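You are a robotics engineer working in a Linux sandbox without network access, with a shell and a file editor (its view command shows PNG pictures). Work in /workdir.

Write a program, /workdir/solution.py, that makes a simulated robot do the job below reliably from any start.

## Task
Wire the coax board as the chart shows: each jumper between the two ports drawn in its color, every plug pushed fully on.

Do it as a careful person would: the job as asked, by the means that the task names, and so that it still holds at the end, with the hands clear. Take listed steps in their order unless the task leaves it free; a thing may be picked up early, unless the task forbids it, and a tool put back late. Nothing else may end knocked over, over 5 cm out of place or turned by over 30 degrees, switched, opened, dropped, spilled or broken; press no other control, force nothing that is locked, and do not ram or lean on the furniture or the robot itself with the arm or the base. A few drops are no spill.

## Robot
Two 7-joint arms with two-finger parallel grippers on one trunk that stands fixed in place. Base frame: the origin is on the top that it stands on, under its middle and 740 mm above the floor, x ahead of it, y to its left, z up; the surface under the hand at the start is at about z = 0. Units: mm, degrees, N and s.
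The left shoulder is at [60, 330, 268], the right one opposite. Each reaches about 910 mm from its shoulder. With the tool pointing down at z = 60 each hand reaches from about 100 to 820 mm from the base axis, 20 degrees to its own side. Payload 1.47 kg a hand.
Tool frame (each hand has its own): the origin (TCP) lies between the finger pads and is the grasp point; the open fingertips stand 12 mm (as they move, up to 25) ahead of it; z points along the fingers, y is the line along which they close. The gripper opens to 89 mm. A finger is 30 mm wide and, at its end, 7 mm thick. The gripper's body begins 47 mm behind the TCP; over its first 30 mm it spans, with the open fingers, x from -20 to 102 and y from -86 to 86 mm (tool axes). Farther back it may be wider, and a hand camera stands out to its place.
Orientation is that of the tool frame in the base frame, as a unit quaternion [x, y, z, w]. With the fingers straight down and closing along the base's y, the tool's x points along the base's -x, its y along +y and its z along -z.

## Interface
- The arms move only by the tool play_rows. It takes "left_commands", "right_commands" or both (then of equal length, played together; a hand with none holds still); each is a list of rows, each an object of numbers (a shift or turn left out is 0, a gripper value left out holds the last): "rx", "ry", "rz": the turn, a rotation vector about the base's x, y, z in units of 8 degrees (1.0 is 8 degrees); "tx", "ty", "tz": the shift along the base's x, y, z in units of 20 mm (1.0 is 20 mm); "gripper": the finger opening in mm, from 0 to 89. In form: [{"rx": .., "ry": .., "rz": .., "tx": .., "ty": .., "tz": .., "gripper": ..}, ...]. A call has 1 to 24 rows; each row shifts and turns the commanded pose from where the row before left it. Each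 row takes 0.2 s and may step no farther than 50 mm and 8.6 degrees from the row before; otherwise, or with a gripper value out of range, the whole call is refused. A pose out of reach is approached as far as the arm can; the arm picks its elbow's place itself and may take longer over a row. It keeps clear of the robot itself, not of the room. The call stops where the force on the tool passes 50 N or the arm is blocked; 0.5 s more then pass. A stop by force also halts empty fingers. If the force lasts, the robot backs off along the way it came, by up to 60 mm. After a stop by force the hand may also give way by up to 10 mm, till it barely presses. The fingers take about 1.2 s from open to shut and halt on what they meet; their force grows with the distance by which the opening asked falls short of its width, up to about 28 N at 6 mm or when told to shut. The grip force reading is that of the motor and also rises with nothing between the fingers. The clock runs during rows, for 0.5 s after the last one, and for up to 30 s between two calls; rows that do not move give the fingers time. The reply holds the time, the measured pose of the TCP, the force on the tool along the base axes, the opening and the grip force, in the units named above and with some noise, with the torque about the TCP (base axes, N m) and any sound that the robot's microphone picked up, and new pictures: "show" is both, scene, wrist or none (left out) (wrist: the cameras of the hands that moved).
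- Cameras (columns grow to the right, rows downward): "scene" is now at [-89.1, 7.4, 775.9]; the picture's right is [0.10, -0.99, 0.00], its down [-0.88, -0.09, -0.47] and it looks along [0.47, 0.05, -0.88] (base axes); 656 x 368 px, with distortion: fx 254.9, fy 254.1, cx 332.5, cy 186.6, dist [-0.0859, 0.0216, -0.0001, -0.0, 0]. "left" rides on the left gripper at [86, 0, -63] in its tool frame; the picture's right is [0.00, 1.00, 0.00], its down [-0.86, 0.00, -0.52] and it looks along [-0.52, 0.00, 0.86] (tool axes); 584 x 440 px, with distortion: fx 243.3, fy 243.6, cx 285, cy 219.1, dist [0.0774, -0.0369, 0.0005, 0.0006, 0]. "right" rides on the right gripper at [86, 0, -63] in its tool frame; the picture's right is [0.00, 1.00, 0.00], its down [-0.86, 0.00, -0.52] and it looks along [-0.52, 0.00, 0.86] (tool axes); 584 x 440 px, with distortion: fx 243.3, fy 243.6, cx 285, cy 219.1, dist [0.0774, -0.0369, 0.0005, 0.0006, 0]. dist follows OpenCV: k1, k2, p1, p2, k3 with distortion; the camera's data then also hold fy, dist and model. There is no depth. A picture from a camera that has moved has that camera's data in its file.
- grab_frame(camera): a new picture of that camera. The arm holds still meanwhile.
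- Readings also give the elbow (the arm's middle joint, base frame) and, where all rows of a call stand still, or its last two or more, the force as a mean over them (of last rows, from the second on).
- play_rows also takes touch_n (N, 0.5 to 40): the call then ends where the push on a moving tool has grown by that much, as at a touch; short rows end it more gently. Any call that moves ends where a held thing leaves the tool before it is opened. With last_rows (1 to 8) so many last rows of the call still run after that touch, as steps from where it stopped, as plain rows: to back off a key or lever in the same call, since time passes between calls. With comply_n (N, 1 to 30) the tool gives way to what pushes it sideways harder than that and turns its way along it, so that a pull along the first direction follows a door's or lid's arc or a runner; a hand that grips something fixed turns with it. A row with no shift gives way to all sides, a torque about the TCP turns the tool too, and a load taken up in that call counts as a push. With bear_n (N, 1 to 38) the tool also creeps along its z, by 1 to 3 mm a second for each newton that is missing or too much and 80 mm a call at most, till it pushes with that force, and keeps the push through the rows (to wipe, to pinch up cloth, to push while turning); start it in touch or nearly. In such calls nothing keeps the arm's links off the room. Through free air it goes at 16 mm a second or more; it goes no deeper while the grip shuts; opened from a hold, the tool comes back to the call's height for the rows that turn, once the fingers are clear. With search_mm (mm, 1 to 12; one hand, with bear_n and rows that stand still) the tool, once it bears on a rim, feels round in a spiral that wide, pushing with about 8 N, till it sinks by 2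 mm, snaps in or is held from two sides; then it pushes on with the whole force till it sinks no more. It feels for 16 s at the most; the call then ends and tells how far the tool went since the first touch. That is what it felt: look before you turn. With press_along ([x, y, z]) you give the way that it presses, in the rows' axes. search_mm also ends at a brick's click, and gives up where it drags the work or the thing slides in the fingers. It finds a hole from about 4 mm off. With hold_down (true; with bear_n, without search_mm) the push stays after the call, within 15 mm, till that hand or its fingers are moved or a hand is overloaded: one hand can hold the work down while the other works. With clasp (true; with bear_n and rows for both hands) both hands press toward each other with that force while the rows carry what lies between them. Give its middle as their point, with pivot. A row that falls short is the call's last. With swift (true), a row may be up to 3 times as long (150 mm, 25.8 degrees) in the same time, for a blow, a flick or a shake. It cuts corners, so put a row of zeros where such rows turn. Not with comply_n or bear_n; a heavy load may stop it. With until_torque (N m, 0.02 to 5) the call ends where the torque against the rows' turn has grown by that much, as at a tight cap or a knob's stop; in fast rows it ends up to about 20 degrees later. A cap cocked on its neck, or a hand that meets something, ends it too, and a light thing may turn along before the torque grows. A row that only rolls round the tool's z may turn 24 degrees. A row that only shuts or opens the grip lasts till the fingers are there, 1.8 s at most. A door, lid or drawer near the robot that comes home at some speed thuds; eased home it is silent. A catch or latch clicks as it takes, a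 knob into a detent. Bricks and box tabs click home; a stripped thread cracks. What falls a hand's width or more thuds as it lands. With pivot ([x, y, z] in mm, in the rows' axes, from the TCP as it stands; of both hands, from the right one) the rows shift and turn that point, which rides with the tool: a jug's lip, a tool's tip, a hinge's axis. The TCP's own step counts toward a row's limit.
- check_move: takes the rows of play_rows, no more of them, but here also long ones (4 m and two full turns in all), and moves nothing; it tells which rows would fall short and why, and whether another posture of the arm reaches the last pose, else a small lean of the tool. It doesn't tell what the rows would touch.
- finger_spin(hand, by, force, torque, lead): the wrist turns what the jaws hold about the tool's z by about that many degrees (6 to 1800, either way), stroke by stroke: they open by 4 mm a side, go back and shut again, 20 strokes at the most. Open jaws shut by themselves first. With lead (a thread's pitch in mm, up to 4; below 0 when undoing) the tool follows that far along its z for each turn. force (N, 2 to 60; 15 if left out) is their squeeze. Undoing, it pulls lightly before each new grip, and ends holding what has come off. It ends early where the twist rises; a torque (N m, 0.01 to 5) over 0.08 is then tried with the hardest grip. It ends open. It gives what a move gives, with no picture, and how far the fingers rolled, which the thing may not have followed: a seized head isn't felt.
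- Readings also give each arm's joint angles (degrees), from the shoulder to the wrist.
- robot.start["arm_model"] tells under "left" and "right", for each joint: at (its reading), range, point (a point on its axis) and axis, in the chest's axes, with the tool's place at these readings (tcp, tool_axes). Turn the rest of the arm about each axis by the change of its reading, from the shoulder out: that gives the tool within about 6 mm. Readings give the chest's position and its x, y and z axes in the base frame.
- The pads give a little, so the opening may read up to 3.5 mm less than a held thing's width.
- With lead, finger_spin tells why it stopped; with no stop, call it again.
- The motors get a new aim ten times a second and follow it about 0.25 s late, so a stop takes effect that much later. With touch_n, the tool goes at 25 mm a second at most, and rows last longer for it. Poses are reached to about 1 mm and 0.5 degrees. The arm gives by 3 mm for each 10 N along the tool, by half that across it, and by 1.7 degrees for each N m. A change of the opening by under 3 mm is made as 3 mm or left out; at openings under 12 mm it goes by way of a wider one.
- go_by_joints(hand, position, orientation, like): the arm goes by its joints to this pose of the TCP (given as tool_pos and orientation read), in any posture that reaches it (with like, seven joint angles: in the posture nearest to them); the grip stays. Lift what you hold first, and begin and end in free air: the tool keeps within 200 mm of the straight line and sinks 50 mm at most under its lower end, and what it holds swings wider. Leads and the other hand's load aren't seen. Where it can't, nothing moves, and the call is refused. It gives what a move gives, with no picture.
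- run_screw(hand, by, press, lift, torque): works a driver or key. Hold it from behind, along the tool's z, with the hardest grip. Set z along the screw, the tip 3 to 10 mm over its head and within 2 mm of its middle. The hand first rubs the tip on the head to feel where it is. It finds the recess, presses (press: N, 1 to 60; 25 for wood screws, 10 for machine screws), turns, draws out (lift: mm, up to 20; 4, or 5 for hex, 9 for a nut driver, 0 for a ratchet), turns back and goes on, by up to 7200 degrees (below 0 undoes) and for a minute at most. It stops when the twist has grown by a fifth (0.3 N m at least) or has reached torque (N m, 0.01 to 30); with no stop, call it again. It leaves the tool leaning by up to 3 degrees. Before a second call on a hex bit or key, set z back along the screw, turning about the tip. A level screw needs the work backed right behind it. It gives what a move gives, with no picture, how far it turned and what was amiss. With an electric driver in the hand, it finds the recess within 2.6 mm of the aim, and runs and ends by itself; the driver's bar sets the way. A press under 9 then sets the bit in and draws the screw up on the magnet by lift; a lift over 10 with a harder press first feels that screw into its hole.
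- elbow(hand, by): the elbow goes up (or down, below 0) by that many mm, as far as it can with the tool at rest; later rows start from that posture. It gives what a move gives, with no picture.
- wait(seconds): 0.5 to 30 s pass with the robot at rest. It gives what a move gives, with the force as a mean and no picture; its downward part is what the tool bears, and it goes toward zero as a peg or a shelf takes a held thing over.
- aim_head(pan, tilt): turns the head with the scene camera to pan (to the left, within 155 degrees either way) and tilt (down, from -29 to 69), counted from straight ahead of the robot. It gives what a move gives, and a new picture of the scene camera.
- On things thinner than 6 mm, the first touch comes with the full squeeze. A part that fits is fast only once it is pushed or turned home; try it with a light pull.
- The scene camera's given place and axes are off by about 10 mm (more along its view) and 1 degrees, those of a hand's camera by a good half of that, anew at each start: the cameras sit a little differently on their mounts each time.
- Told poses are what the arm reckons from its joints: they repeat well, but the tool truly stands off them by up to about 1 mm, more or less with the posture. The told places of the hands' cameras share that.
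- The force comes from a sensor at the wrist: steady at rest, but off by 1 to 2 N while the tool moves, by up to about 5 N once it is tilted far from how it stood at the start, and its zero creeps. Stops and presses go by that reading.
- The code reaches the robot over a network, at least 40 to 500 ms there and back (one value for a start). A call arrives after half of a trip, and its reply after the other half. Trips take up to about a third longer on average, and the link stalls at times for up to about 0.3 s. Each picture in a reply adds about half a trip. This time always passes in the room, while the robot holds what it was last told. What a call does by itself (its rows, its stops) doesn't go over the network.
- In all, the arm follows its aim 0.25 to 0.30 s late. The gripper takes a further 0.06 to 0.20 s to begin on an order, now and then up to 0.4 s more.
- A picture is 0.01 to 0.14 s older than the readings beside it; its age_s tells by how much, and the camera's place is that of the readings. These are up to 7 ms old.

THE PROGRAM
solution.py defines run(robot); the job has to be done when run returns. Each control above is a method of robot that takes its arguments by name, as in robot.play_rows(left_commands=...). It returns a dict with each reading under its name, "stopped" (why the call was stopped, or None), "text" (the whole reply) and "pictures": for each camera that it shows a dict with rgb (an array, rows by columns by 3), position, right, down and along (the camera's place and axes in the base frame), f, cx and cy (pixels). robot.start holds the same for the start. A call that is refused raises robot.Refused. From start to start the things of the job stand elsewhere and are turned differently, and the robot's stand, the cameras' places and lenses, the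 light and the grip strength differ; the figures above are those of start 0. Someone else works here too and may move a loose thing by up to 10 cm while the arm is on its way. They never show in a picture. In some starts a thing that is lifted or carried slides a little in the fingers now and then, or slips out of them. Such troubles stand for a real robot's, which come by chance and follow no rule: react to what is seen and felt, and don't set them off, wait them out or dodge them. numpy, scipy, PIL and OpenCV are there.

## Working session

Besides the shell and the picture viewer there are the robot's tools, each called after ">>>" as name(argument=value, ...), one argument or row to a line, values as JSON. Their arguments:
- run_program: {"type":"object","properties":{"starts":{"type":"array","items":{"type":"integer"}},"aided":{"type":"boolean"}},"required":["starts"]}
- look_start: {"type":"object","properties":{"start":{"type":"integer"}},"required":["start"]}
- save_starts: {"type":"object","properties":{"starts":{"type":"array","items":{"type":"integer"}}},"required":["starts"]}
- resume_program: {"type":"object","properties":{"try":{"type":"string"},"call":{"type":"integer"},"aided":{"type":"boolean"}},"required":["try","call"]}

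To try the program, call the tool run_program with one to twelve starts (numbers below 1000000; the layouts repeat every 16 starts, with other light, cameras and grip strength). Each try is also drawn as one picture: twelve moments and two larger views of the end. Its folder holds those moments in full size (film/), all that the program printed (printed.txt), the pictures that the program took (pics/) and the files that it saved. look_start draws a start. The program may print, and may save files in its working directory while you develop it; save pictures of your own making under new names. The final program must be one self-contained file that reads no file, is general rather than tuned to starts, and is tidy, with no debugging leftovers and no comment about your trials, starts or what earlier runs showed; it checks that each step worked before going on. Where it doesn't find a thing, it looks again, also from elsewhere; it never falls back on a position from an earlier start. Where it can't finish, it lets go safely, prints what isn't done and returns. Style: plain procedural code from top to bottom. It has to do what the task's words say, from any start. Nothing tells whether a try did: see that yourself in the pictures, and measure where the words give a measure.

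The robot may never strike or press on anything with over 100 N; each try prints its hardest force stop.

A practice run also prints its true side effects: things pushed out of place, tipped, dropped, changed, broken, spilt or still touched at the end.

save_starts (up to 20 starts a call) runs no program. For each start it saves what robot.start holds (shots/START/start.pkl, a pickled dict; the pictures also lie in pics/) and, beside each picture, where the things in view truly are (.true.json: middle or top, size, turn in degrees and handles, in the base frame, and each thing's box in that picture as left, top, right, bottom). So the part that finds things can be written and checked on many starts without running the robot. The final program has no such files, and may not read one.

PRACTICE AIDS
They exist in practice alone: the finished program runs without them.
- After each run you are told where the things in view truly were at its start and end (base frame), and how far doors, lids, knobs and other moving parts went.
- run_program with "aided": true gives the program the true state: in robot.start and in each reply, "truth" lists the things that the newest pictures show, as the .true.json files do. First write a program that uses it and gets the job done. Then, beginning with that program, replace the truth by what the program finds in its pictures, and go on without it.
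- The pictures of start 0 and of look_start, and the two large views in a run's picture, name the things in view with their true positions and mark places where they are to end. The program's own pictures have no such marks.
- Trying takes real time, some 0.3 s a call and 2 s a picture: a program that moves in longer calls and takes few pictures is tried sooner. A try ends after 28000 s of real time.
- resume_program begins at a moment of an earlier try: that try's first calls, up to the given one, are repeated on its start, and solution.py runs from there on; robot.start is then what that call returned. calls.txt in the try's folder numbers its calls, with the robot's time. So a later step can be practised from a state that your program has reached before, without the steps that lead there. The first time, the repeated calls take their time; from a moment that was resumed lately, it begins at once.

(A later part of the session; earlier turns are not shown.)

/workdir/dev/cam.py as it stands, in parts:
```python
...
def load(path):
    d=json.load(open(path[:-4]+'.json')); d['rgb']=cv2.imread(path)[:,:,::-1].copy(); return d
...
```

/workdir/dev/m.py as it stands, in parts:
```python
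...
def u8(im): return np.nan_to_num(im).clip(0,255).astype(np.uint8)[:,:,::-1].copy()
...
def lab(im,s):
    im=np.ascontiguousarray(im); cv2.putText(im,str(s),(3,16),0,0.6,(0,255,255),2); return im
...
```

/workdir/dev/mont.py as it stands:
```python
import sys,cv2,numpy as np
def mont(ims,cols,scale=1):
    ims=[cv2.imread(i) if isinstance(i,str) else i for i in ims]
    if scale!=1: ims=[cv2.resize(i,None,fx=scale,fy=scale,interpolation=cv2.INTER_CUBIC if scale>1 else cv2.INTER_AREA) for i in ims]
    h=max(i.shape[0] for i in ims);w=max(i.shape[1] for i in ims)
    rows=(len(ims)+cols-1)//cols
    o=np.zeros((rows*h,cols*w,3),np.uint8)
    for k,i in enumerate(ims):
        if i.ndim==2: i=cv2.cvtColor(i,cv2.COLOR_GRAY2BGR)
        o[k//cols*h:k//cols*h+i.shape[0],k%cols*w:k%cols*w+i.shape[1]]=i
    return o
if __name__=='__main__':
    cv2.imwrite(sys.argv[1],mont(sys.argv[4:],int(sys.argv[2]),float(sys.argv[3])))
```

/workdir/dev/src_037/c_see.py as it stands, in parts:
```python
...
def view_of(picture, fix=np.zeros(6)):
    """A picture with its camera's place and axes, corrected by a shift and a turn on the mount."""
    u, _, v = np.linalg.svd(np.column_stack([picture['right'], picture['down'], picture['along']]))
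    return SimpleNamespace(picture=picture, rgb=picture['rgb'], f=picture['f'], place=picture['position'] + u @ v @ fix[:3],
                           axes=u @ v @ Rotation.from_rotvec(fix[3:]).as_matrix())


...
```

>>> run_program(
  starts=[480,481,482,483,484,485,486,488,490,492,494,504],
)

```text
start 480: the program ran to its end; ended at 1416 s after 507 calls; force stops 0; side effects: none; picture: runs/037_start480/film.png
truly, at the start (base frame, mm): orange coax jumper middle [111.0, -65.0, 3.0]; orange coax plug middle [119.0, 41.0, 7.0], turned 60.0 degrees; orange coax plug middle [165.0, 27.0, 7.0], turned 13.0 degrees; white coax jumper middle [653.0, 476.0, 3.0]; white coax plug middle [585.0, 394.0, 7.0], turned -17.0 degrees; white coax plug middle [628.0, 373.0, 7.0], turned 148.0 degrees; red coax jumper middle [399.0, 529.0, 3.0]; red coax plug middle [343.0, 438.0, 7.0], turned 1.0 degrees; red coax plug middle [389.0, 423.0, 7.0], turned 155.0 degrees; blue coax jumper middle [166.0, -159.0, 3.0]; blue coax plug middle [169.0, -52.0, 7.0], turned 29.0 degrees; blue coax plug middle [215.0, -64.0, 7.0], turned -4.0 degrees; green coax jumper middle [779.0, 264.0, 3.0]; green coax plug middle [691.0, 205.0, 7.0], turned -34.0 degrees; green coax plug middle [726.0, 172.0, 7.0], turned 132.0 degrees; wiring chart middle [565.0, -26.0, 133.0], turned -131.0 degrees
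truly, at the end (base frame, mm): orange coax jumper middle [550.0, 306.0, 118.0]; orange coax plug middle [544.0, 219.0, 59.0], turned 11.0 degrees; orange coax plug middle [463.0, 319.0, 59.0], turned -1.0 degrees; white coax jumper middle [328.0, 256.0, 83.0]; white coax plug middle [338.0, 194.0, 59.0], turned -91.0 degrees; white coax plug middle [399.0, 255.0, 59.0], turned 156.0 degrees; red coax jumper middle [304.0, 78.0, 74.0]; red coax plug middle [370.0, 45.0, 59.0], turned -1.0 degrees; red coax plug middle [307.0, 163.0, 59.0], turned -133.0 degrees; blue coax jumper middle [368.0, 129.0, 70.0]; blue coax plug middle [276.0, 131.0, 59.0], turned -87.0 degrees; blue coax plug middle [470.0, 144.0, 59.0], turned -10.0 degrees; green coax jumper middle [327.0, 62.0, 142.0]; green coax plug middle [403.0, 78.0, 59.0], turned 65.0 degrees; green coax plug middle [245.0, 100.0, 59.0], turned -138.0 degrees; wiring chart middle [565.0, -26.0, 133.0], turned -131.0 degrees
red jumper: the hands are in each other's way
red jumper: the hands are in each other's way
red jumper: the hands are in each other's way
red jumper: the hands are in each other's way
All jumpers are wired as the chart shows.

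start 481: the program ran to its end; ended at 1246 s after 411 calls; force stops 0; side effects: none; picture: runs/037_start481/film.png
truly, at the start (base frame, mm): orange coax jumper middle [138.0, -124.0, 3.0]; orange coax plug middle [135.0, -18.0, 7.0], turned 65.0 degrees; orange coax plug middle [182.0, -27.0, 7.0], turned 18.0 degrees; white coax jumper middle [370.0, 595.0, 3.0]; red coax jumper middle [185.0, 658.0, 3.0]; red coax plug middle [222.0, 558.0, 7.0], turned 53.0 degrees; red coax plug middle [262.0, 584.0, 7.0], turned -153.0 degrees; blue coax jumper middle [323.0, -101.0, 3.0]; blue coax plug middle [347.0, 3.0, 7.0], turned 17.0 degrees; blue coax plug middle [390.0, -18.0, 7.0], turned -15.0 degrees; green coax jumper middle [537.0, 581.0, 3.0]; green coax plug middle [469.0, 499.0, 7.0], turned -17.0 degrees; green coax plug middle [512.0, 478.0, 7.0], turned 148.0 degrees; wiring chart middle [587.0, 195.0, 133.0], turned -94.0 degrees
truly, at the end (base frame, mm): orange coax jumper middle [303.0, 357.0, 74.0]; orange coax plug middle [252.0, 403.0, 59.0], turned -75.0 degrees; orange coax plug middle [380.0, 390.0, 59.0], turned 43.0 degrees; white coax jumper middle [192.0, 265.0, 98.0]; white coax plug middle [252.0, 226.0, 59.0], turned -43.0 degrees; white coax plug middle [252.0, 313.0, 59.0], turned 119.0 degrees; red coax jumper middle [311.0, 204.0, 79.0]; red coax plug middle [252.0, 182.0, 59.0], turned -75.0 degrees; red coax plug middle [380.0, 143.0, 59.0], turned 114.0 degrees; blue coax jumper middle [278.0, 242.0, 102.0]; blue coax plug middle [380.0, 284.0, 59.0], turned -122.0 degrees; blue coax plug middle [252.0, 138.0, 59.0], turned 64.0 degrees; green coax jumper middle [281.0, 178.0, 109.0]; green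 coax plug middle [252.0, 94.0, 59.0], turned -83.0 degrees; green coax plug middle [380.0, 190.0, 59.0], turned 101.0 degrees
All jumpers are wired as the chart shows.

start 482: the program ran to its end; ended at 1337 s after 435 calls; force stops 0; side effects: none; picture: runs/037_start482/film.png
truly, at the start (base frame, mm): orange coax jumper middle [225.0, -132.0, 3.0]; orange coax plug middle [202.0, -28.0, 7.0], turned 76.0 degrees; orange coax plug middle [250.0, -29.0, 7.0], turned 30.0 degrees; white coax jumper middle [360.0, 607.0, 3.0]; red coax jumper middle [75.0, 568.0, 3.0]; red coax plug middle [67.0, 461.0, 7.0], turned 28.0 degrees; red coax plug middle [114.0, 468.0, 7.0], turned -178.0 degrees; blue coax jumper middle [335.0, -151.0, 3.0]; blue coax plug middle [341.0, -44.0, 7.0], turned 27.0 degrees; blue coax plug middle [387.0, -58.0, 7.0], turned -6.0 degrees; green coax jumper middle [438.0, 644.0, 3.0]; green coax plug middle [414.0, 540.0, 7.0], turned 10.0 degrees; green coax plug middle [462.0, 540.0, 7.0], turned 175.0 degrees; wiring chart middle [567.0, 141.0, 133.0], turned -103.0 degrees
truly, at the end (base frame, mm): orange coax jumper middle [307.0, 343.0, 103.0]; orange coax plug middle [380.0, 390.0, 59.0], turned -10.0 degrees; orange coax plug middle [252.0, 403.0, 59.0], turned -63.0 degrees; white coax jumper middle [197.0, 267.0, 85.0]; white coax plug middle [252.0, 226.0, 59.0], turned -79.0 degrees; white coax plug middle [252.0, 313.0, 59.0], turned 145.0 degrees; red coax jumper middle [313.0, 196.0, 72.0]; red coax plug middle [252.0, 182.0, 59.0], turned -86.0 degrees; red coax plug middle [380.0, 143.0, 59.0], turned 117.0 degrees; blue coax jumper middle [279.0, 239.0, 103.0]; blue coax plug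 middle [380.0, 284.0, 59.0], turned -117.0 degrees; blue coax plug middle [252.0, 138.0, 59.0], turned 31.0 degrees; green coax jumper middle [283.0, 176.0, 108.0]; green coax plug middle [252.0, 94.0, 59.0], turned -90.0 degrees; green coax plug middle [380.0, 190.0, 59.0], turned 127.0 degrees
orange jumper: the plug does not go on LINE
All jumpers are wired as the chart shows.

start 483: the program ran to its end; ended at 1639 s after 506 calls; force stops 0; side effects: none; picture: runs/037_start483/film.png
truly, at the start (base frame, mm): orange coax jumper middle [228.0, -152.0, 5.0]; orange coax plug middle [190.0, -53.0, 7.0], turned 8.0 degrees; orange coax plug middle [237.0, -46.0, 8.0], turned -5.0 degrees; white coax jumper middle [294.0, 646.0, 5.0]; white coax plug middle [325.0, 545.0, 7.0], turned -149.0 degrees; white coax plug middle [366.0, 569.0, 7.0], turned -148.0 degrees; red coax jumper middle [196.0, 629.0, 3.0]; red coax plug middle [130.0, 546.0, 7.0], turned 139.0 degrees; red coax plug middle [173.0, 525.0, 7.0], turned 150.0 degrees; blue coax jumper middle [273.0, -97.0, 3.0]; blue coax plug middle [292.0, 7.0, 7.0], turned -20.0 degrees; blue coax plug middle [337.0, -10.0, 7.0], turned -20.0 degrees; green coax jumper middle [351.0, 581.0, 3.0]; green coax plug middle [371.0, 476.0, 7.0], turned 51.0 degrees; green coax plug middle [415.0, 496.0, 7.0], turned -166.0 degrees
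truly, at the end (base frame, mm): orange coax jumper middle [303.0, 354.0, 74.0]; orange coax plug middle [252.0, 403.0, 59.0], turned -79.0 degrees; orange coax plug middle [380.0, 390.0, 59.0], turned 64.0 degrees; white coax jumper middle [188.0, 264.0, 97.0]; white coax plug middle [252.0, 226.0, 59.0], turned -37.0 degrees; white coax plug middle [252.0, 313.0, 59.0], turned 87.0 degrees; red coax jumper middle [333.0, 97.0, 99.0]; red coax plug middle [381.0, 143.0, 60.0], turned 103.0 degrees; red coax plug middle [253.0, 181.0, 60.0], turned -106.0 degrees; blue coax jumper middle [341.0, 182.0, 81.0]; blue coax plug middle [252.0, 138.0, 59.0], turned 76.0 degrees; blue coax plug middle [380.0, 283.0, 60.0], turned -106.0 degrees; green coax jumper middle [279.0, 175.0, 105.0]; green coax plug middle [252.0, 94.0, 59.0], turned -81.0 degrees; green coax plug middle [380.0, 190.0, 59.0], turned 103.0 degrees
All jumpers are wired as the chart shows.

start 484: the program ran to its end; ended at 1316 s after 410 calls; force stops 0; side effects: none; picture: runs/037_start484/film.png
truly, at the start (base frame, mm): orange coax jumper middle [96.0, -56.0, 3.0]; orange coax plug middle [123.0, 47.0, 7.0], turned 49.0 degrees; orange coax plug middle [165.0, 25.0, 7.0], turned 3.0 degrees; white coax jumper middle [329.0, 655.0, 3.0]; white coax plug middle [282.0, 560.0, 7.0], turned -4.0 degrees; white coax plug middle [329.0, 549.0, 7.0], turned 162.0 degrees; red coax jumper middle [98.0, 559.0, 3.0]; red coax plug middle [126.0, 456.0, 7.0], turned 48.0 degrees; red coax plug middle [169.0, 479.0, 7.0], turned -158.0 degrees; blue coax jumper middle [237.0, -132.0, 3.0]; blue coax plug middle [221.0, -26.0, 7.0], turned 39.0 degrees; blue coax plug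 middle [269.0, -30.0, 7.0], turned 7.0 degrees; green coax jumper middle [474.0, 581.0, 3.0]; green coax plug middle [413.0, 493.0, 7.0], turned -12.0 degrees; green coax plug middle [458.0, 476.0, 7.0], turned 153.0 degrees; wiring chart middle [605.0, 340.0, 133.0], turned -93.0 degrees
truly, at the end (base frame, mm): orange coax jumper middle [328.0, 449.0, 104.0]; orange coax plug middle [380.0, 390.0, 59.0], turned 76.0 degrees; orange coax plug middle [252.0, 403.0, 59.0], turned -57.0 degrees; white coax jumper middle [194.0, 268.0, 93.0]; white coax plug middle [252.0, 226.0, 59.0], turned -70.0 degrees; white coax plug middle [252.0, 313.0, 59.0], turned 125.0 degrees; red coax jumper middle [314.0, 199.0, 74.0]; red coax plug middle [252.0, 182.0, 59.0], turned -87.0 degrees; red coax plug middle [380.0, 143.0, 59.0], turned 117.0 degrees; blue coax jumper middle [277.0, 241.0, 103.0]; blue coax plug middle [380.0, 284.0, 59.0], turned -120.0 degrees; blue coax plug middle [252.0, 138.0, 59.0], turned 41.0 degrees; green coax jumper middle [280.0, 178.0, 108.0]; green coax plug middle [252.0, 95.0, 59.0], turned -87.0 degrees; green coax plug middle [379.0, 190.0, 59.0], turned 103.0 degrees
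All jumpers are wired as the chart shows.

start 485: the program ran to its end; ended at 1120 s after 401 calls; force stops 0; side effects: none; picture: runs/037_start485/film.png
truly, at the start (base frame, mm): orange coax jumper middle [116.0, -35.0, 3.0]; orange coax plug middle [107.0, 71.0, 7.0], turned 68.0 degrees; orange coax plug middle [155.0, 64.0, 7.0], turned 22.0 degrees; white coax jumper middle [345.0, 617.0, 3.0]; white coax plug middle [290.0, 526.0, 7.0], turned -9.0 degrees; white coax plug middle [335.0, 511.0, 7.0], turned 157.0 degrees; red coax jumper middle [77.0, 583.0, 3.0]; blue coax jumper middle [458.0, -78.0, 3.0]; blue coax plug middle [389.0, 3.0, 7.0], turned 42.0 degrees; blue coax plug middle [431.0, 26.0, 7.0], turned 37.0 degrees; green coax jumper middle [543.0, 565.0, 3.0]; green coax plug middle [518.0, 461.0, 7.0], turned 9.0 degrees; green coax plug middle [566.0, 461.0, 7.0], turned 174.0 degrees; wiring chart middle [602.0, 124.0, 133.0], turned -96.0 degrees
truly, at the end (base frame, mm): orange coax jumper middle [330.0, 448.0, 103.0]; orange coax plug middle [380.0, 390.0, 59.0], turned 74.0 degrees; orange coax plug middle [252.0, 403.0, 59.0], turned -62.0 degrees; white coax jumper middle [196.0, 265.0, 90.0]; white coax plug middle [252.0, 226.0, 59.0], turned -76.0 degrees; white coax plug middle [252.0, 313.0, 59.0], turned 144.0 degrees; red coax jumper middle [314.0, 199.0, 74.0]; red coax plug middle [252.0, 182.0, 59.0], turned -85.0 degrees; red coax plug middle [380.0, 143.0, 59.0], turned 115.0 degrees; blue coax jumper middle [277.0, 241.0, 105.0]; blue coax plug middle [380.0, 284.0, 59.0], turned -106.0 degrees; blue coax plug middle [252.0, 138.0, 59.0], turned 90.0 degrees; green coax jumper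 middle [335.0, 127.0, 146.0]; green coax plug middle [380.0, 190.0, 59.0], turned 92.0 degrees; green coax plug middle [252.0, 94.0, 59.0], turned -101.0 degrees
All jumpers are wired as the chart shows.

start 486: the program ran to its end; ended at 1149 s after 408 calls; force stops 0; side effects: none; picture: runs/037_start486/film.png
truly, at the start (base frame, mm): orange coax jumper middle [93.0, -100.0, 3.0]; orange coax plug middle [102.0, 6.0, 7.0], turned 59.0 degrees; orange coax plug middle [148.0, -9.0, 7.0], turned 12.0 degrees; white coax jumper middle [341.0, 630.0, 4.0]; white coax plug middle [335.0, 522.0, 8.0], turned -91.0 degrees; white coax plug middle [354.0, 532.0, 7.0], turned 130.0 degrees; red coax jumper middle [317.0, 633.0, 6.0]; red coax plug middle [220.0, 588.0, 7.0], turned -47.0 degrees; red coax plug middle [265.0, 532.0, 7.0], turned -39.0 degrees; blue coax jumper middle [279.0, -79.0, 3.0]; blue coax plug middle [206.0, -1.0, 7.0], turned 73.0 degrees; blue coax plug middle [248.0, 23.0, 7.0], turned 41.0 degrees; green coax jumper middle [546.0, 587.0, 3.0]; green coax plug middle [506.0, 488.0, 7.0], turned 0.0 degrees; green coax plug middle [553.0, 481.0, 7.0], turned 166.0 degrees; wiring chart middle [603.0, 228.0, 133.0], turned -93.0 degrees
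truly, at the end (base frame, mm): orange coax jumper middle [305.0, 360.0, 74.0]; orange coax plug middle [252.0, 403.0, 59.0], turned -70.0 degrees; orange coax plug middle [380.0, 390.0, 59.0], turned 35.0 degrees; white coax jumper middle [193.0, 267.0, 98.0]; white coax plug middle [252.0, 226.0, 59.0], turned -70.0 degrees; white coax plug middle [252.0, 313.0, 59.0], turned 124.0 degrees; red coax jumper middle [308.0, 194.0, 74.0]; red coax plug middle [380.0, 143.0, 59.0], turned -33.0 degrees; red coax plug middle [252.0, 182.0, 59.0], turned 81.0 degrees; blue coax jumper middle [281.0, 237.0, 107.0]; blue coax plug middle [380.0, 284.0, 59.0], turned -80.0 degrees; blue coax plug middle [252.0, 138.0, 59.0], turned 93.0 degrees; green coax jumper middle [335.0, 126.0, 147.0]; green coax plug middle [380.0, 190.0, 59.0], turned 91.0 degrees; green coax plug middle [252.0, 94.0, 59.0], turned -104.0 degrees
All jumpers are wired as the chart shows.

start 488: the program ran to its end; ended at 1250 s after 434 calls; force stops 0; side effects: none; picture: runs/037_start488/film.png
truly, at the start (base frame, mm): orange coax jumper middle [102.0, -98.0, 3.0]; orange coax plug middle [107.0, 8.0, 7.0], turned 61.0 degrees; orange coax plug middle [153.0, -5.0, 7.0], turned 14.0 degrees; white coax jumper middle [292.0, 581.0, 3.0]; white coax plug middle [286.0, 474.0, 7.0], turned 19.0 degrees; white coax plug middle [333.0, 482.0, 7.0], turned -176.0 degrees; red coax plug middle [162.0, 422.0, 7.0], turned -159.0 degrees; blue coax jumper middle [439.0, -71.0, 3.0]; blue coax plug middle [363.0, 3.0, 7.0], turned 76.0 degrees; blue coax plug middle [403.0, 30.0, 7.0], turned 44.0 degrees; green coax jumper middle [380.0, 658.0, 3.0]; green coax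 plug middle [364.0, 553.0, 7.0], turned 14.0 degrees; green coax plug middle [412.0, 556.0, 7.0], turned 179.0 degrees; wiring chart middle [614.0, 245.0, 133.0], turned -86.0 degrees
truly, at the end (base frame, mm): orange coax jumper middle [328.0, 448.0, 104.0]; orange coax plug middle [380.0, 390.0, 59.0], turned 87.0 degrees; orange coax plug middle [252.0, 403.0, 59.0], turned -60.0 degrees; white coax jumper middle [191.0, 266.0, 100.0]; white coax plug middle [252.0, 226.0, 59.0], turned -42.0 degrees; white coax plug middle [252.0, 313.0, 59.0], turned 111.0 degrees; red coax jumper middle [313.0, 217.0, 94.0]; red coax plug middle [252.0, 182.0, 59.0], turned -44.0 degrees; red coax plug middle [380.0, 143.0, 59.0], turned 51.0 degrees; blue coax jumper middle [274.0, 241.0, 106.0]; blue coax plug middle [380.0, 284.0, 59.0], turned -124.0 degrees; blue coax plug middle [252.0, 138.0, 59.0], turned 101.0 degrees; green coax jumper middle [281.0, 178.0, 109.0]; green coax plug middle [252.0, 94.0, 59.0], turned -85.0 degrees; green coax plug middle [380.0, 190.0, 59.0], turned 99.0 degrees
All jumpers are wired as the chart shows.

start 490: the program ran to its end; ended at 1859 s after 606 calls; force stops 0; side effects: none; picture: runs/037_start490/film.png
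truly, at the start (base frame, mm): orange coax jumper middle [188.0, -10.0, 3.0]; orange coax plug middle [158.0, 92.0, 7.0], turned 80.0 degrees; orange coax plug middle [206.0, 95.0, 7.0], turned 33.0 degrees; white coax jumper middle [351.0, 587.0, 5.0]; white coax plug middle [348.0, 481.0, 7.0], turned 9.0 degrees; white coax plug middle [390.0, 489.0, 7.0], turned 11.0 degrees; red coax jumper middle [295.0, 578.0, 3.0]; red coax plug middle [263.0, 472.0, 7.0], turned 150.0 degrees; blue coax jumper middle [336.0, -117.0, 3.0]; blue coax plug middle [333.0, -10.0, 7.0], turned 31.0 degrees; blue coax plug middle [380.0, -20.0, 7.0], turned -1.0 degrees; green coax jumper middle [502.0, 574.0, 3.0]; green coax plug middle [482.0, 470.0, 7.0], turned 165.0 degrees; green coax plug middle [530.0, 470.0, 7.0], turned 176.0 degrees; wiring chart middle [635.0, 127.0, 133.0], turned -79.0 degrees
truly, at the end (base frame, mm): orange coax jumper middle [354.0, 349.0, 76.0]; orange coax plug middle [302.0, 403.0, 59.0], turned -62.0 degrees; orange coax plug middle [430.0, 389.0, 59.0], turned 83.0 degrees; white coax jumper middle [258.0, 267.0, 54.0]; white coax plug middle [302.0, 226.0, 59.0], turned -69.0 degrees; white coax plug middle [302.0, 313.0, 59.0], turned 129.0 degrees; red coax jumper middle [394.0, 162.0, 60.0]; red coax plug middle [430.0, 143.0, 59.0], turned 150.0 degrees; red coax plug middle [302.0, 182.0, 59.0], turned -114.0 degrees; blue coax jumper middle [330.0, 235.0, 87.0]; blue coax plug middle [430.0, 284.0, 59.0], turned -120.0 degrees; blue coax plug middle [302.0, 138.0, 59.0], turned 18.0 degrees; green coax jumper middle [341.0, 178.0, 71.0]; green coax plug middle [302.0, 94.0, 59.0], turned -75.0 degrees; green coax plug middle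 [430.0, 190.0, 59.0], turned 129.0 degrees
red jumper: the arm was stopped: stopped in row 4 (left hand): the force on the tool changed by as much as was asked; the commanded pose now lies on the row's line, as far along as the tool got
red jumper: the arm was stopped: stopped in row 7 (left hand): the force on the tool changed by as much as was asked; the commanded pose now lies on the row's line, as far along as the tool got
All jumpers are wired as the chart shows.

start 492: the program ran to its end; ended at 1115 s after 417 calls; force stops 0; side effects: none; picture: runs/037_start492/film.png
truly, at the start (base frame, mm): orange coax jumper middle [75.0, -138.0, 3.0]; orange coax plug middle [107.0, -37.0, 7.0], turned 46.0 degrees; orange coax plug middle [149.0, -61.0, 7.0], turned -1.0 degrees; white coax jumper middle [244.0, 592.0, 3.0]; white coax plug middle [261.0, 487.0, 7.0], turned 32.0 degrees; white coax plug middle [306.0, 505.0, 7.0], turned -163.0 degrees; red coax jumper middle [65.0, 586.0, 3.0]; red coax plug middle [67.0, 480.0, 7.0], turned 34.0 degrees; red coax plug middle [114.0, 491.0, 7.0], turned -172.0 degrees; blue coax jumper middle [415.0, -126.0, 3.0]; blue coax plug middle [368.0, -30.0, 7.0], turned 56.0 degrees; blue coax plug middle [414.0, -19.0, 7.0], turned 24.0 degrees; green coax jumper middle [409.0, 588.0, 3.0]; green coax plug middle [373.0, 488.0, 7.0], turned 2.0 degrees; green coax plug middle [420.0, 482.0, 7.0], turned 168.0 degrees; wiring chart middle [562.0, 281.0, 133.0], turned -94.0 degrees
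truly, at the end (base frame, mm): orange coax jumper middle [253.0, 358.0, 75.0]; orange coax plug middle [202.0, 403.0, 59.0], turned -74.0 degrees; orange coax plug middle [330.0, 390.0, 59.0], turned 40.0 degrees; white coax jumper middle [189.0, 263.0, 68.0]; white coax plug middle [202.0, 226.0, 59.0], turned -158.0 degrees; white coax plug middle [201.0, 312.0, 60.0], turned -153.0 degrees; red coax jumper middle [275.0, 158.0, 152.0]; red coax plug middle [330.0, 143.0, 59.0], turned 125.0 degrees; red coax plug middle [202.0, 182.0, 59.0], turned -95.0 degrees; blue coax jumper middle [228.0, 244.0, 109.0]; blue coax plug middle [330.0, 284.0, 59.0], turned -150.0 degrees; blue coax plug middle [202.0, 138.0, 59.0], turned 49.0 degrees; green coax jumper middle [231.0, 174.0, 111.0]; green coax plug middle [202.0, 94.0, 59.0], turned -72.0 degrees; green coax plug middle [330.0, 190.0, 59.0], turned 103.0 degrees
All jumpers are wired as the chart shows.

start 494: the program ran to its end; ended at 1206 s after 404 calls; force stops 0; side effects: none; picture: runs/037_start494/film.png
truly, at the start (base frame, mm): orange coax jumper middle [119.0, -43.0, 3.0]; orange coax plug middle [78.0, 55.0, 7.0], turned 86.0 degrees; orange coax plug middle [125.0, 63.0, 7.0], turned 40.0 degrees; white coax jumper middle [314.0, 601.0, 4.0]; white coax plug middle [283.0, 498.0, 7.0], turned 176.0 degrees; white coax plug middle [331.0, 496.0, 7.0], turned 175.0 degrees; blue coax jumper middle [468.0, -93.0, 3.0]; blue coax plug middle [397.0, -12.0, 7.0], turned 72.0 degrees; blue coax plug middle [439.0, 11.0, 7.0], turned 39.0 degrees; green coax jumper middle [352.0, 678.0, 3.0]; green coax plug middle [322.0, 576.0, 7.0], turned 5.0 degrees; green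 coax plug middle [370.0, 573.0, 7.0], turned 171.0 degrees; wiring chart middle [573.0, 381.0, 133.0], turned -91.0 degrees
truly, at the end (base frame, mm): orange coax jumper middle [330.0, 445.0, 109.0]; orange coax plug middle [380.0, 390.0, 59.0], turned 68.0 degrees; orange coax plug middle [252.0, 403.0, 59.0], turned -54.0 degrees; white coax jumper middle [190.0, 266.0, 102.0]; white coax plug middle [252.0, 226.0, 59.0], turned -52.0 degrees; white coax plug middle [252.0, 313.0, 59.0], turned 104.0 degrees; red coax jumper middle [312.0, 193.0, 69.0]; red coax plug middle [252.0, 182.0, 59.0], turned -86.0 degrees; red coax plug middle [380.0, 143.0, 59.0], turned 134.0 degrees; blue coax jumper middle [275.0, 244.0, 108.0]; blue coax plug middle [380.0, 284.0, 59.0], turned -153.0 degrees; blue coax plug middle [252.0, 138.0, 59.0], turned 97.0 degrees; green coax jumper middle [281.0, 176.0, 106.0]; green coax plug middle [252.0, 94.0, 59.0], turned -80.0 degrees; green coax plug middle [380.0, 190.0, 59.0], turned 114.0 degrees
All jumpers are wired as the chart shows.

start 504: the program ran to its end; ended at 1184 s after 400 calls; force stops 0; side effects: none; picture: runs/037_start504/film.png
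truly, at the start (base frame, mm): orange coax jumper middle [102.0, -98.0, 3.0]; orange coax plug middle [107.0, 8.0, 7.0], turned 61.0 degrees; orange coax plug middle [153.0, -5.0, 7.0], turned 14.0 degrees; white coax jumper middle [292.0, 581.0, 3.0]; white coax plug middle [286.0, 474.0, 7.0], turned 19.0 degrees; white coax plug middle [333.0, 482.0, 7.0], turned -176.0 degrees; red coax jumper middle [92.0, 503.0, 3.0]; red coax plug middle [119.0, 400.0, 7.0], turned 47.0 degrees; red coax plug middle [162.0, 422.0, 7.0], turned -159.0 degrees; blue coax jumper middle [439.0, -71.0, 3.0]; blue coax plug middle [363.0, 3.0, 7.0], turned 76.0 degrees; blue coax plug middle [403.0, 30.0, 7.0], turned 44.0 degrees; green coax jumper middle [380.0, 658.0, 3.0]; green coax plug middle [364.0, 553.0, 7.0], turned 14.0 degrees; green coax plug middle [412.0, 556.0, 7.0], turned 179.0 degrees; wiring chart middle [614.0, 245.0, 133.0], turned -86.0 degrees
truly, at the end (base frame, mm): orange coax jumper middle [305.0, 359.0, 74.0]; orange coax plug middle [252.0, 403.0, 59.0], turned -71.0 degrees; orange coax plug middle [380.0, 390.0, 59.0], turned 37.0 degrees; white coax jumper middle [194.0, 268.0, 93.0]; white coax plug middle [252.0, 226.0, 59.0], turned -69.0 degrees; white coax plug middle [252.0, 313.0, 59.0], turned 128.0 degrees; red coax jumper middle [314.0, 198.0, 74.0]; red coax plug middle [252.0, 182.0, 59.0], turned -86.0 degrees; red coax plug middle [380.0, 143.0, 59.0], turned 112.0 degrees; blue coax jumper middle [275.0, 241.0, 105.0]; blue coax plug middle [380.0, 284.0, 59.0], turned -130.0 degrees; blue coax plug middle [252.0, 138.0, 59.0], turned 104.0 degrees; green coax jumper middle [280.0, 177.0, 106.0]; green coax plug middle [252.0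, 94.0, 59.0], turned -80.0 degrees; green coax plug middle [380.0, 190.0, 59.0], turned 100.0 degrees
All jumpers are wired as the chart shows.
```

View /workdir/runs/037_start483/film.png

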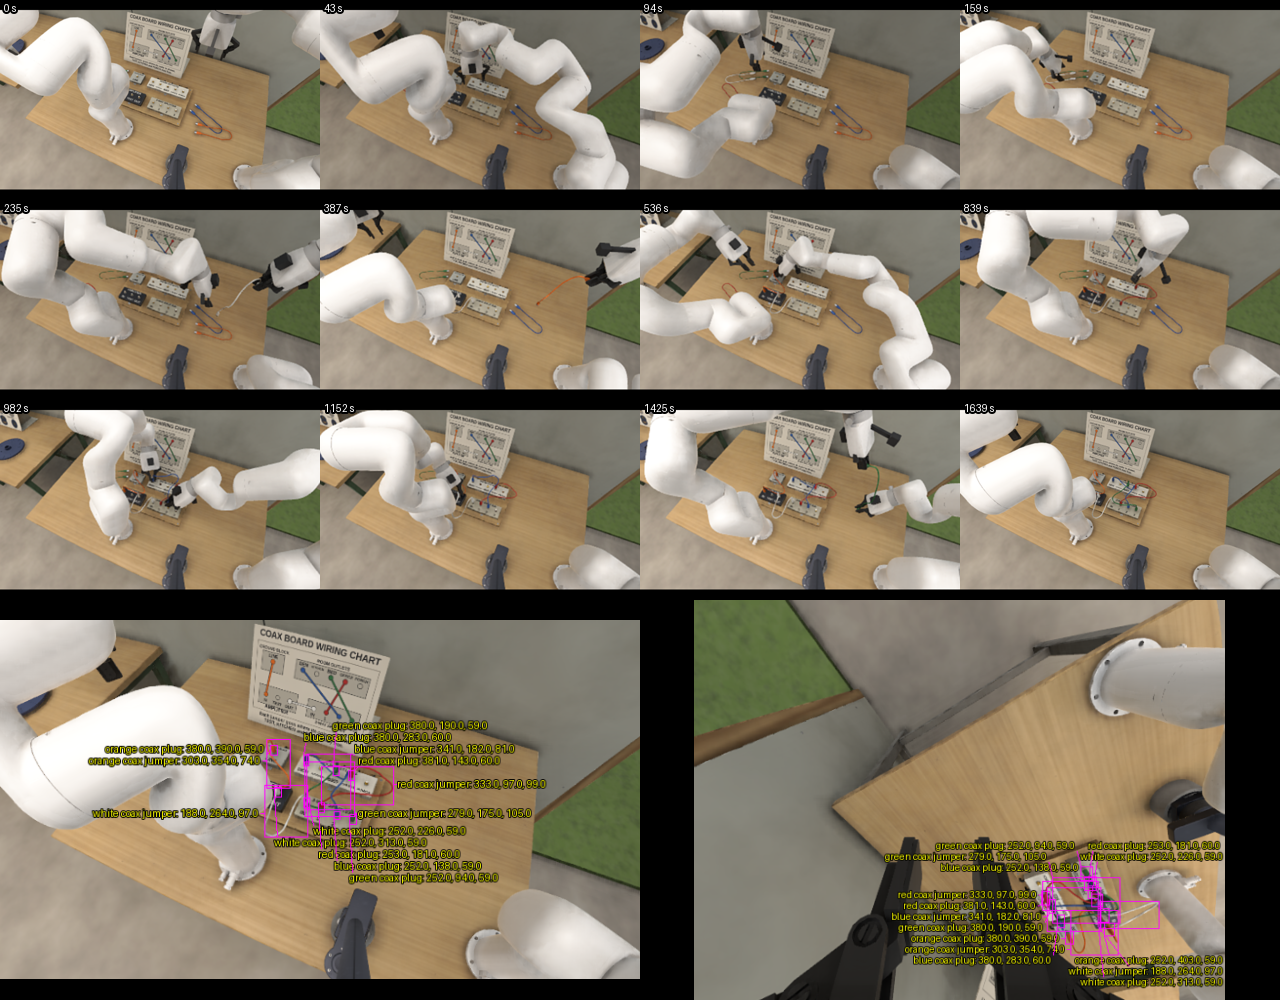

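```bash
cd /workdir; cmp solution.py dev/final_037.py && echo same; for s in 480 483 490; do ls runs/037_start$s/pics | wc -l; done; ls runs/037_start483 runs/037_start483/pics | tr '\n' ' ' | sed 's/[0-9]*_[a-z]*.json //g' | cut -c1-1500; cat dev/t33.py
```

```text
same
176
146
148
runs/037_start483: calls.txt film film.png pics printed.txt solution.py  runs/037_start483/pics: 000_left.png 000_right.png 000_scene.png 007_right.png 011_right.png 015_right.png 019_right.png 024_right.png 033_left.png 036_left.png 039_left.png 045_right.png 051_left.png 054_left.png 056_left.png 059_left.png 067_left.png 070_left.png 072_left.png 085_right.png 087_right.png 090_right.png 099_left.png 102_left.png 104_left.png 144_right.png 147_right.png 149_right.png 151_right.png 164_left.png 166_left.png 169_left.png 181_right.png 183_right.png 185_right.png 229_left.png 232_left.png 234_left.png 236_left.png 247_right.png 249_right.png 252_right.png 263_left.png 265_left.png 267_left.png 305_right.png 322_right.png 324_right.png 326_right.png 337_left.png 339_left.png 341_left.png 351_right.png 353_right.png 355_right.png 391_left.png 394_left.png 398_left.png 403_left.png 480_left.png 483_left.png 485_left.png 487_left.png 497_right.png 499_right.png 501_right.png 512_left.png 514_left.png 516_left.png 552_left.png 556_left.png 559_left.png 563_left.png 
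from m import *
import json
# crops round a world point from a run's saved pictures
run=sys.argv[1]; P=np.array(eval(sys.argv[2]),float); half=float(sys.argv[3]); ims=[]
for n in sys.argv[5:]:
    f=glob.glob(f'/workdir/runs/{run}/pics/{int(n):03d}_*.json')[0]; p=json.load(open(f)); p['rgb']=cv2.imread(f[:-4]+'png')[:,:,::-1]; p['position']=np.array(p['position'])
    v=view_of(p)
    if half:
        u=project(v,P); r=int(half*v.f/length(v.place-P)); im=cv2.resize(cv2.getRectSubPix(u8(v.rgb),(2*r,2*r),tuple(map(float,u))),(400,400),interpolation=cv2.INTER_CUBIC)
    else: im=u8(v.rgb)
    ims.append(lab(im,n))
cv2.imwrite('/workdir/dev/a.png',mont(ims,int(sys.argv[4]),1 if half else float(__import__("os").environ.get("SC",.75))))
```

```bash
cd /workdir/dev; cat > t36.py <<'E'
from m import *
import json
ims=[]
for run,P in (('037_start483',[316,230,55]),('037_start490',[366,230,55]),('037_start480',[380,170,55])):
    for f in sorted(glob.glob(f'/workdir/runs/{run}/pics/*_left.json'))[-4:][1::2]:
        p=json.load(open(f)); p['rgb']=cv2.imread(f[:-4]+'png')[:,:,::-1]; p['position']=np.array(p['position']); v=view_of(p)
        ims.append(lab(u8(v.rgb),run[-3:]+' '+f.split('/')[-1][:3]))
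cv2.imwrite('a.png',mont(ims,3,.8))
E
python3 t36.py; cat ../runs/037_start490/printed.txt | cut -c1-120
```

```text
red jumper: the arm was stopped: stopped in row 4 (left hand): the force on the tool changed by as much as was asked; th
red jumper: the arm was stopped: stopped in row 7 (left hand): the force on the tool changed by as much as was asked; th
All jumpers are wired as the chart shows.
```

View /workdir/dev/a.png

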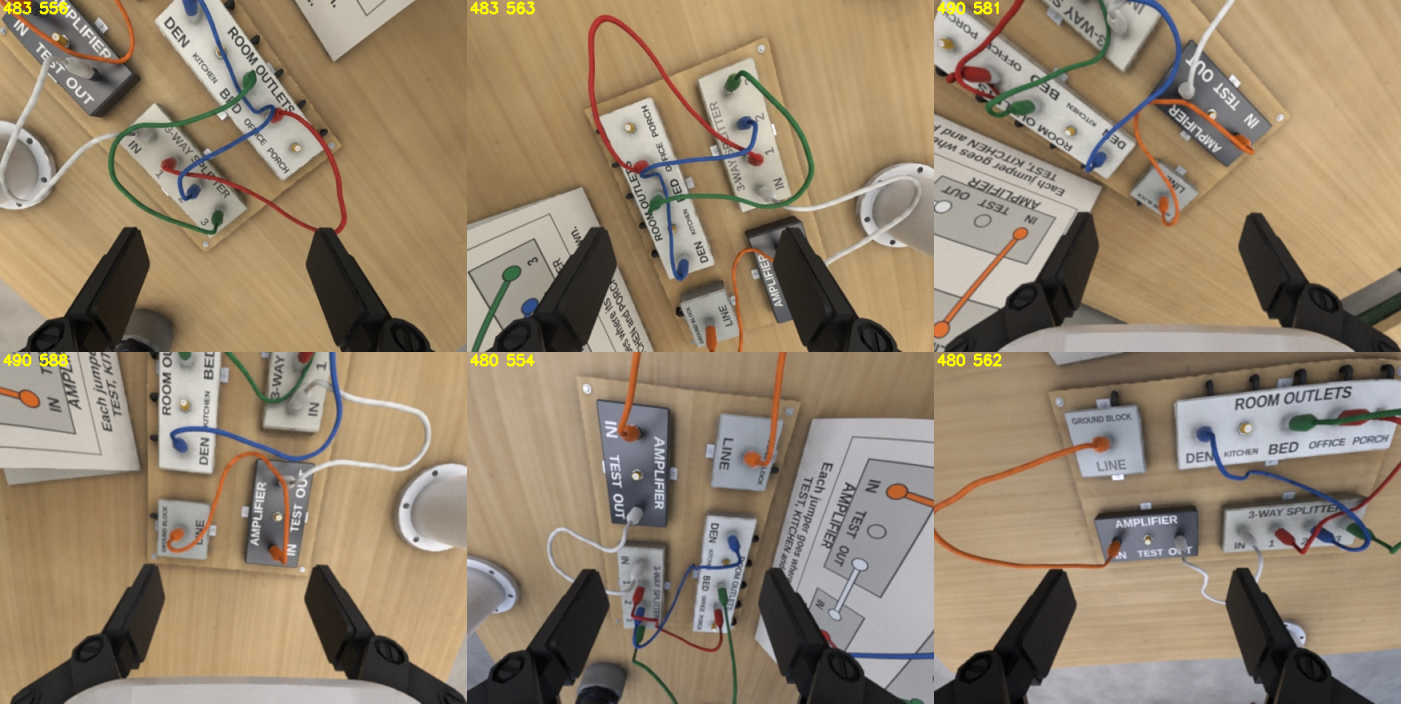

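View /workdir/runs/037_start490/film.png

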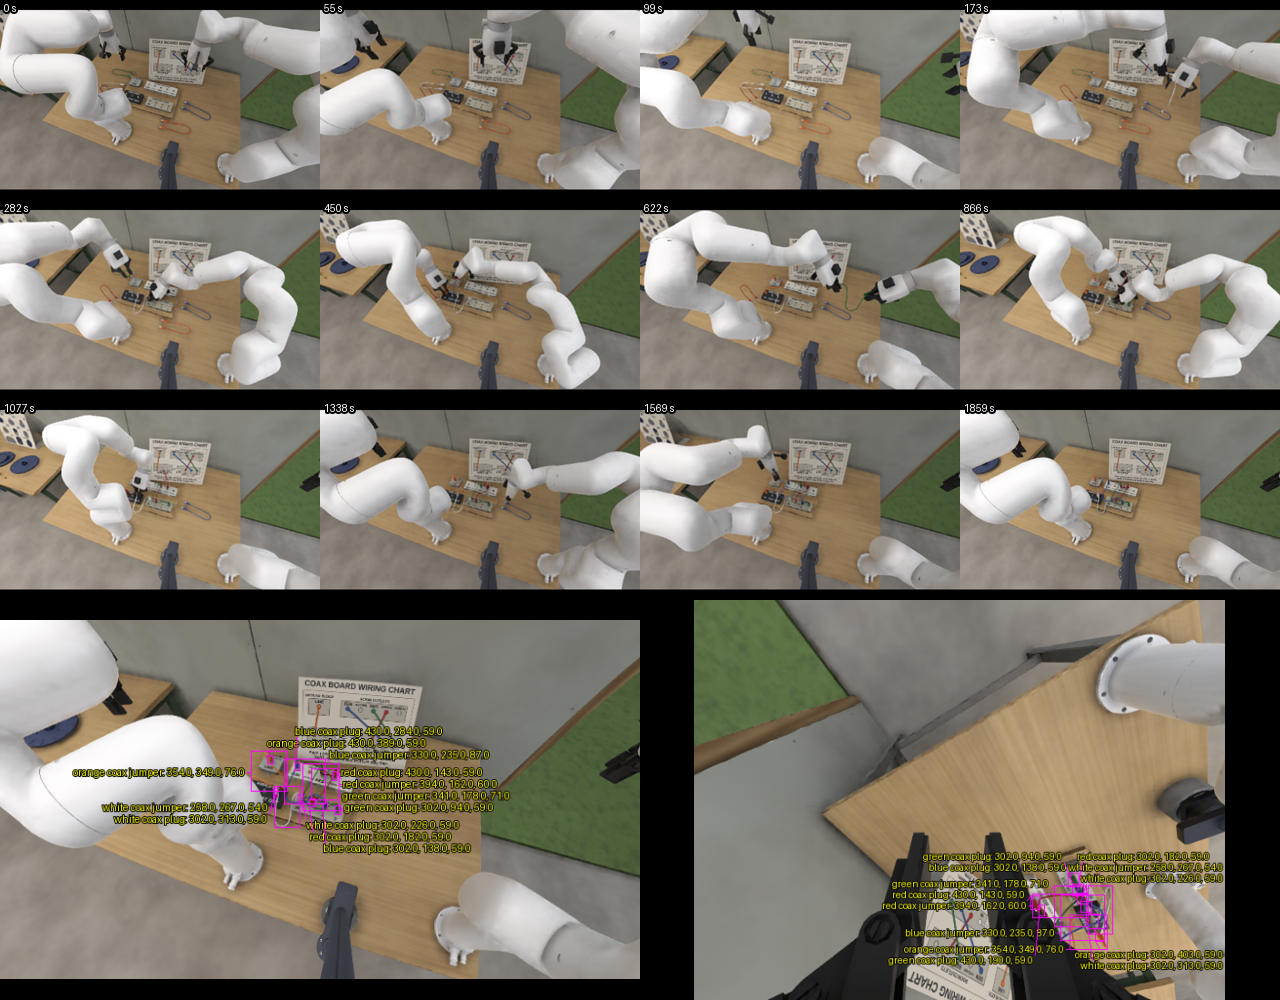

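```bash
cd /workdir/dev; grep -h "TROUBLE\|order\|ports" ../runs/029_start144/notes.txt ../runs/026_start128/notes.txt ../runs/025_start112/notes.txt ../runs/025_start96/notes.txt | cut -c1-200; cat mrun.sh; sed -n 1,30p mock.py | cut -c1-200; tail -40 mock.py | cut -c1-220
```

```text
[30 83s] order ['white', 'red', 'green', 'blue', 'orange']
[73 190s] ports [400.85 261.52  74.51  80.    38.29   0.  ] [342.14 187.6   75.04 -65.    38.08   0.  ]
[138 367s] ports [308.57 167.52  75.    65.    38.01   0.  ] [372.39  38.75  74.   -80.    38.23   0.  ]
[208 554s] ports [406.93  82.25  74.16  50.    38.11   0.  ] [246.89  93.83  74.64 -80.    38.33   0.  ]
[277 757s] ports [279.42 136.87  74.    50.    37.86   0.  ] [470.59 138.32  74.41 -95.    38.03   0.  ]
[351 952s] ports [464.93 324.34  74.47  80.    38.26   0.  ] [545.86 213.93  74.72 -95.    37.98   0.  ]
[29 78s] order ['white', 'red', 'blue', 'green', 'orange']
[77 194s] ports [401.8  261.37  74.27  80.    38.07   0.  ] [340.04 188.03  73.77 -65.    38.21   0.  ]
[141 366s] TROUBLE red jumper the hands are in each other's way ['go_on', 'wire', 'carry_to_ports', 'plan']
[145 375s] TROUBLE red jumper the hands are in each other's way ['go_on', 'wire', 'carry_to_ports', 'plan']
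[147 382s] ports [377.29  44.76  75.11   5.    38.09   0.  ] [ 303.43  156.26   74.42 -110.     38.23    0.  ]
[216 577s] ports [473.75 150.09  74.34  65.    37.88   0.  ] [275.88 125.7   73.91 -80.    37.95   0.  ]
[283 773s] ports [411.29  78.12  74.4    5.    38.09   0.  ] [244.66  94.75  75.01 -80.    37.78   0.  ]
[353 966s] ports [465.8  325.15  74.8   80.    37.97   0.  ] [544.09 212.36  74.21 -95.    37.97   0.  ]
[27 76s] order ['red', 'green', 'white', 'orange', 'blue']
[72 185s] ports [310.33 168.12  75.11  65.    37.95   0.  ] [370.61  36.39  74.32 -80.    38.07   0.  ]
[135 359s] ports [405.87  84.67  74.87  80.    38.26   0.  ] [244.92  92.49  74.97 -80.    38.13   0.  ]
[205 556s] ports [401.16 261.76  74.11  80.    37.98   0.  ] [343.08 190.75  74.45 -20.    38.04   0.  ]
[278 755s] ports [464.65 325.65  75.07  80.    37.87   0.  ] [543.82 211.64  74.96 -95.    38.16   0.  ]
[350 942s] ports [281.66 136.95  74.21  50.    37.95   0.  ] [468.57 136.09  74.65 -95.    38.19   0.  ]
[28 80s] order ['white', 'red', 'green', 'blue', 'orange']
[72 190s] ports [399.93 262.97  74.86  80.    38.09   0.  ] [340.6  187.42  74.26 -65.    38.07   0.  ]
[135 374s] TROUBLE red jumper the hands are in each other's way ['go_on', 'wire', 'carry_to_ports', 'plan']
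[138 382s] ports [ 299.41  160.5    74.67 -160.     37.74    0.  ] [370.1   37.21  74.67 -95.    38.04   0.  ]
[213 604s] ports [407.52  83.66  75.11  50.    37.79   0.  ] [247.73  93.45  73.88 -65.    37.87   0.  ]
[283 796s] ports [279.22 136.75  74.3   50.    37.87   0.  ] [471.47 137.54  74.21 -80.    38.     0.  ]
[358 1002s] ports [463.4  326.29  74.17  80.    37.97   0.  ] [544.59 212.54  75.01 -95.    37.74   0.  ]
# mrun.sh seeds slip
export OMP_NUM_THREADS=1 OPENBLAS_NUM_THREADS=1
WHY=1 python3 mock.py "range(0,16,2)" "$1" $2 > m0.txt 2>&1 &
WHY=1 python3 mock.py "range(1,16,2)" "$1" $2 > m1.txt 2>&1; wait
cat m0.txt m1.txt | grep -v "^[a-z]* [a-z]" | grep -v -e "^All jumpers" -e TROUBLE -e File -e "\^" -e "seated 10" | sed 's/  */ /g;s/\.//g' | cut -c1-150 | head -${3:-36}
echo troubles; cat m0.txt m1.txt | grep TROUBLE | sed 's/.*TROUBLE [a-z]* //' | sort | uniq -c; echo ok $(cat m0.txt m1.txt | grep -c "seated 10") of $(cat m0.txt m1.txt | grep -c " seated ")
import sys,glob,pickle,time,traceback as _tb
exec(''.join(open(f).read() for f in sorted(glob.glob('/workdir/src/[a-z]_*.py'))))
np.set_printoptions(precision=0,suppress=True,linewidth=170)
LAY=pickle.load(open('/workdir/dev/layouts.pkl','rb'))
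VERB=len(sys.argv)>4
def tag(s): pass
def note(*a):
    if a[0] in('pregrasp','near'): W.thick=4.3 if a[:2]==('pregrasp',60) else 14.5
    if a[:2]==('pregrasp',60): print('   CABLE')
    if VERB or a[0] in('TROUBLE','pick'): print('   ',W.calls,*a)
W=SimpleNamespace()
def mk(middle,axis): axis=unit(axis); return SimpleNamespace(mouth=middle-19*axis,axis=axis,middle=np.array(middle,float),match=.9,fit=.95)
def lay(c,ax):
    ax=unit([*ax[:2],0]); s=np.cross(UP,ax)
    return [mk(np.r_[c[:2],7.4]+k*23*s,ax) for k in(-1,1)]
class Robot:
    class Refused(Exception): pass
    def __init__(s,n,seed,slip):
        s.start=pickle.load(open(f'/workdir/shots/{n}/start.pkl','rb')); s.now=dict(s.start,stopped=None,text=''); W.rng=np.random.default_rng(seed); s.slip=slip
        l=LAY[n]; W.board=l['board']; y=l['chart']['yaw']+90; W.chart=np.r_[l['chart']['centre'][:2]-97*toward(y)[:2],y]; W.calls=0; W.rows=0; W.J={}; W.colour=None; W.maxq=np.zeros((2,7)); W.mingap=9
        for c,(mid,ps) in l['J'].items():
            if mid is not None and len(ps)==2: m=(ps[0]+ps[1])/2; W.J[c]=lay(m+(W.rng.uniform(-25,25,3) if seed else 0),np.array(mid)-m)
            else: W.J[c]=lay(on_board([W.rng.uniform(-60,120),260,0],W.board),toward(W.board[2]+W.rng.uniform(60,120)))
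    def wait(s,seconds): return s.now
    def go_by_joints(s,hand,position,orientation,like):
        bot.now=s.now; W.calls+=1; W.rows+=10
        if abs(s.now[hand+'_joint angles'][2])>130: raise s.Refused()
        tcp,fr=forward(bot.arms[hand],np.radians(like)[None])[:2]
        if length(tcp[0]-position)>8: print('   badlike',np.array(like),np.array(s.now[hand+'_joint angles'])); return s.now
        s.now=dict(s.now,**{hand+'_joint angles':np.array(like)}); return s.now
            if miss[0]>8: print('   miss',h,miss,p,poses[-1],np.degrees(q[0,-1]),[f.name for f in _tb.extract_stack()][-6:-3])
            lim=bot.arms[h].limits
            if ((q[0]<lim[:,0])|(q[0]>lim[:,1])).any(): print('   LIMIT',h,np.degrees(q[0,-1]),[f.name for f in _tb.extract_stack()][-5:-2])
            W.maxq[i]=np.maximum(W.maxq[i],np.degrees(np.abs(q[0]).max(0)))
            now[h+'_tool_pos']=poses[-1][:3]; now[h+'_orientation']=Rotation.from_matrix(axes_of(poses[-1])).as_quat(); now[h+'_joint angles']=np.degrees(q[0,-1])
            if bot.held[h] and len(rows)>3 and now[h+'_width']>3 and W.rng.random()<s.slip:
                now[h+'_width']=0; now['stopped']='slipped'
                if not(bot.held[OTHER[h]] and now[OTHER[h]+'_width']>3): W.J[W.colour]=lay(np.r_[poses[-1][:2],0]+W.rng.uniform(-60,60,3),toward(W.rng.uniform(0,360)))
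        s.now=now; return now
match_board=lambda v:(1,W.board)
match_chart=lambda v:(1,W.chart)
read_chart=lambda v,c:dict(orange=[6,12],white=[3,4],red=[2,8],blue=[1,11],green=[0,9])
fit_camera=lambda p,g:(np.r_[W.board,np.zeros(6)],np.array([5]*len(p)))
white_of=lambda v:np.zeros(2)
likeness=lambda v,c:None
trace=[]
port_vote=lambda v,l,port:int(length(in_board(v.place)[:2]-PORTS[port,:2])<260)

def fit_plug(v,l,g,*a,**k): return mk(g.mouth+19*g.axis,g.axis)
def inview(v,p):
    u=project(v,p.middle); return 10<u[0]<574 and 10<u[1]<330 and unit(p.middle-v.place)[2]<-.45 and not behind_chart(v,p.middle)
lying_plugs=lambda v,c:[p for p in W.J[c] if inview(v,p)]
def plugs_in(views,c,near,within):
    W.colour=c
    for h in HANDS:
        if bot.held[h]:
            p=pose_of(h); return [mk(p[:3]+hang_offset(h,p[3:])+W.off,UP+np.r_[W.rng.normal(0,.17,2),0])]
    return [p for p in W.J[c] if length(p.middle-near)<within and all(inview(v,p) for v in views)]
exec(open('/workdir/dev/mock_extra.py').read())
_ld=lay_down
def lay_down(colour,spot):
    had=any(bot.held.values()); _ld(colour,spot)
    if had: W.J[W.colour]=lay(np.r_[spot[:2],0]+W.rng.uniform(-40,40,3),toward(W.rng.uniform(0,360)))

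for n in eval(sys.argv[1]):
  for seed in eval(sys.argv[2]):
    t=time.time(); r=Robot(n,seed,float(sys.argv[3]))
    try: run(r)
    except Exception: print(_tb.format_exc()[-700:])
    print(n,seed,'seated',sum(bot.plugged.values()),'calls',W.calls,'sim',round(W.rows*.2),'cpu',round(time.time()-t),free_spot(),W.maxq[0],W.maxq[1],flush=True)
```

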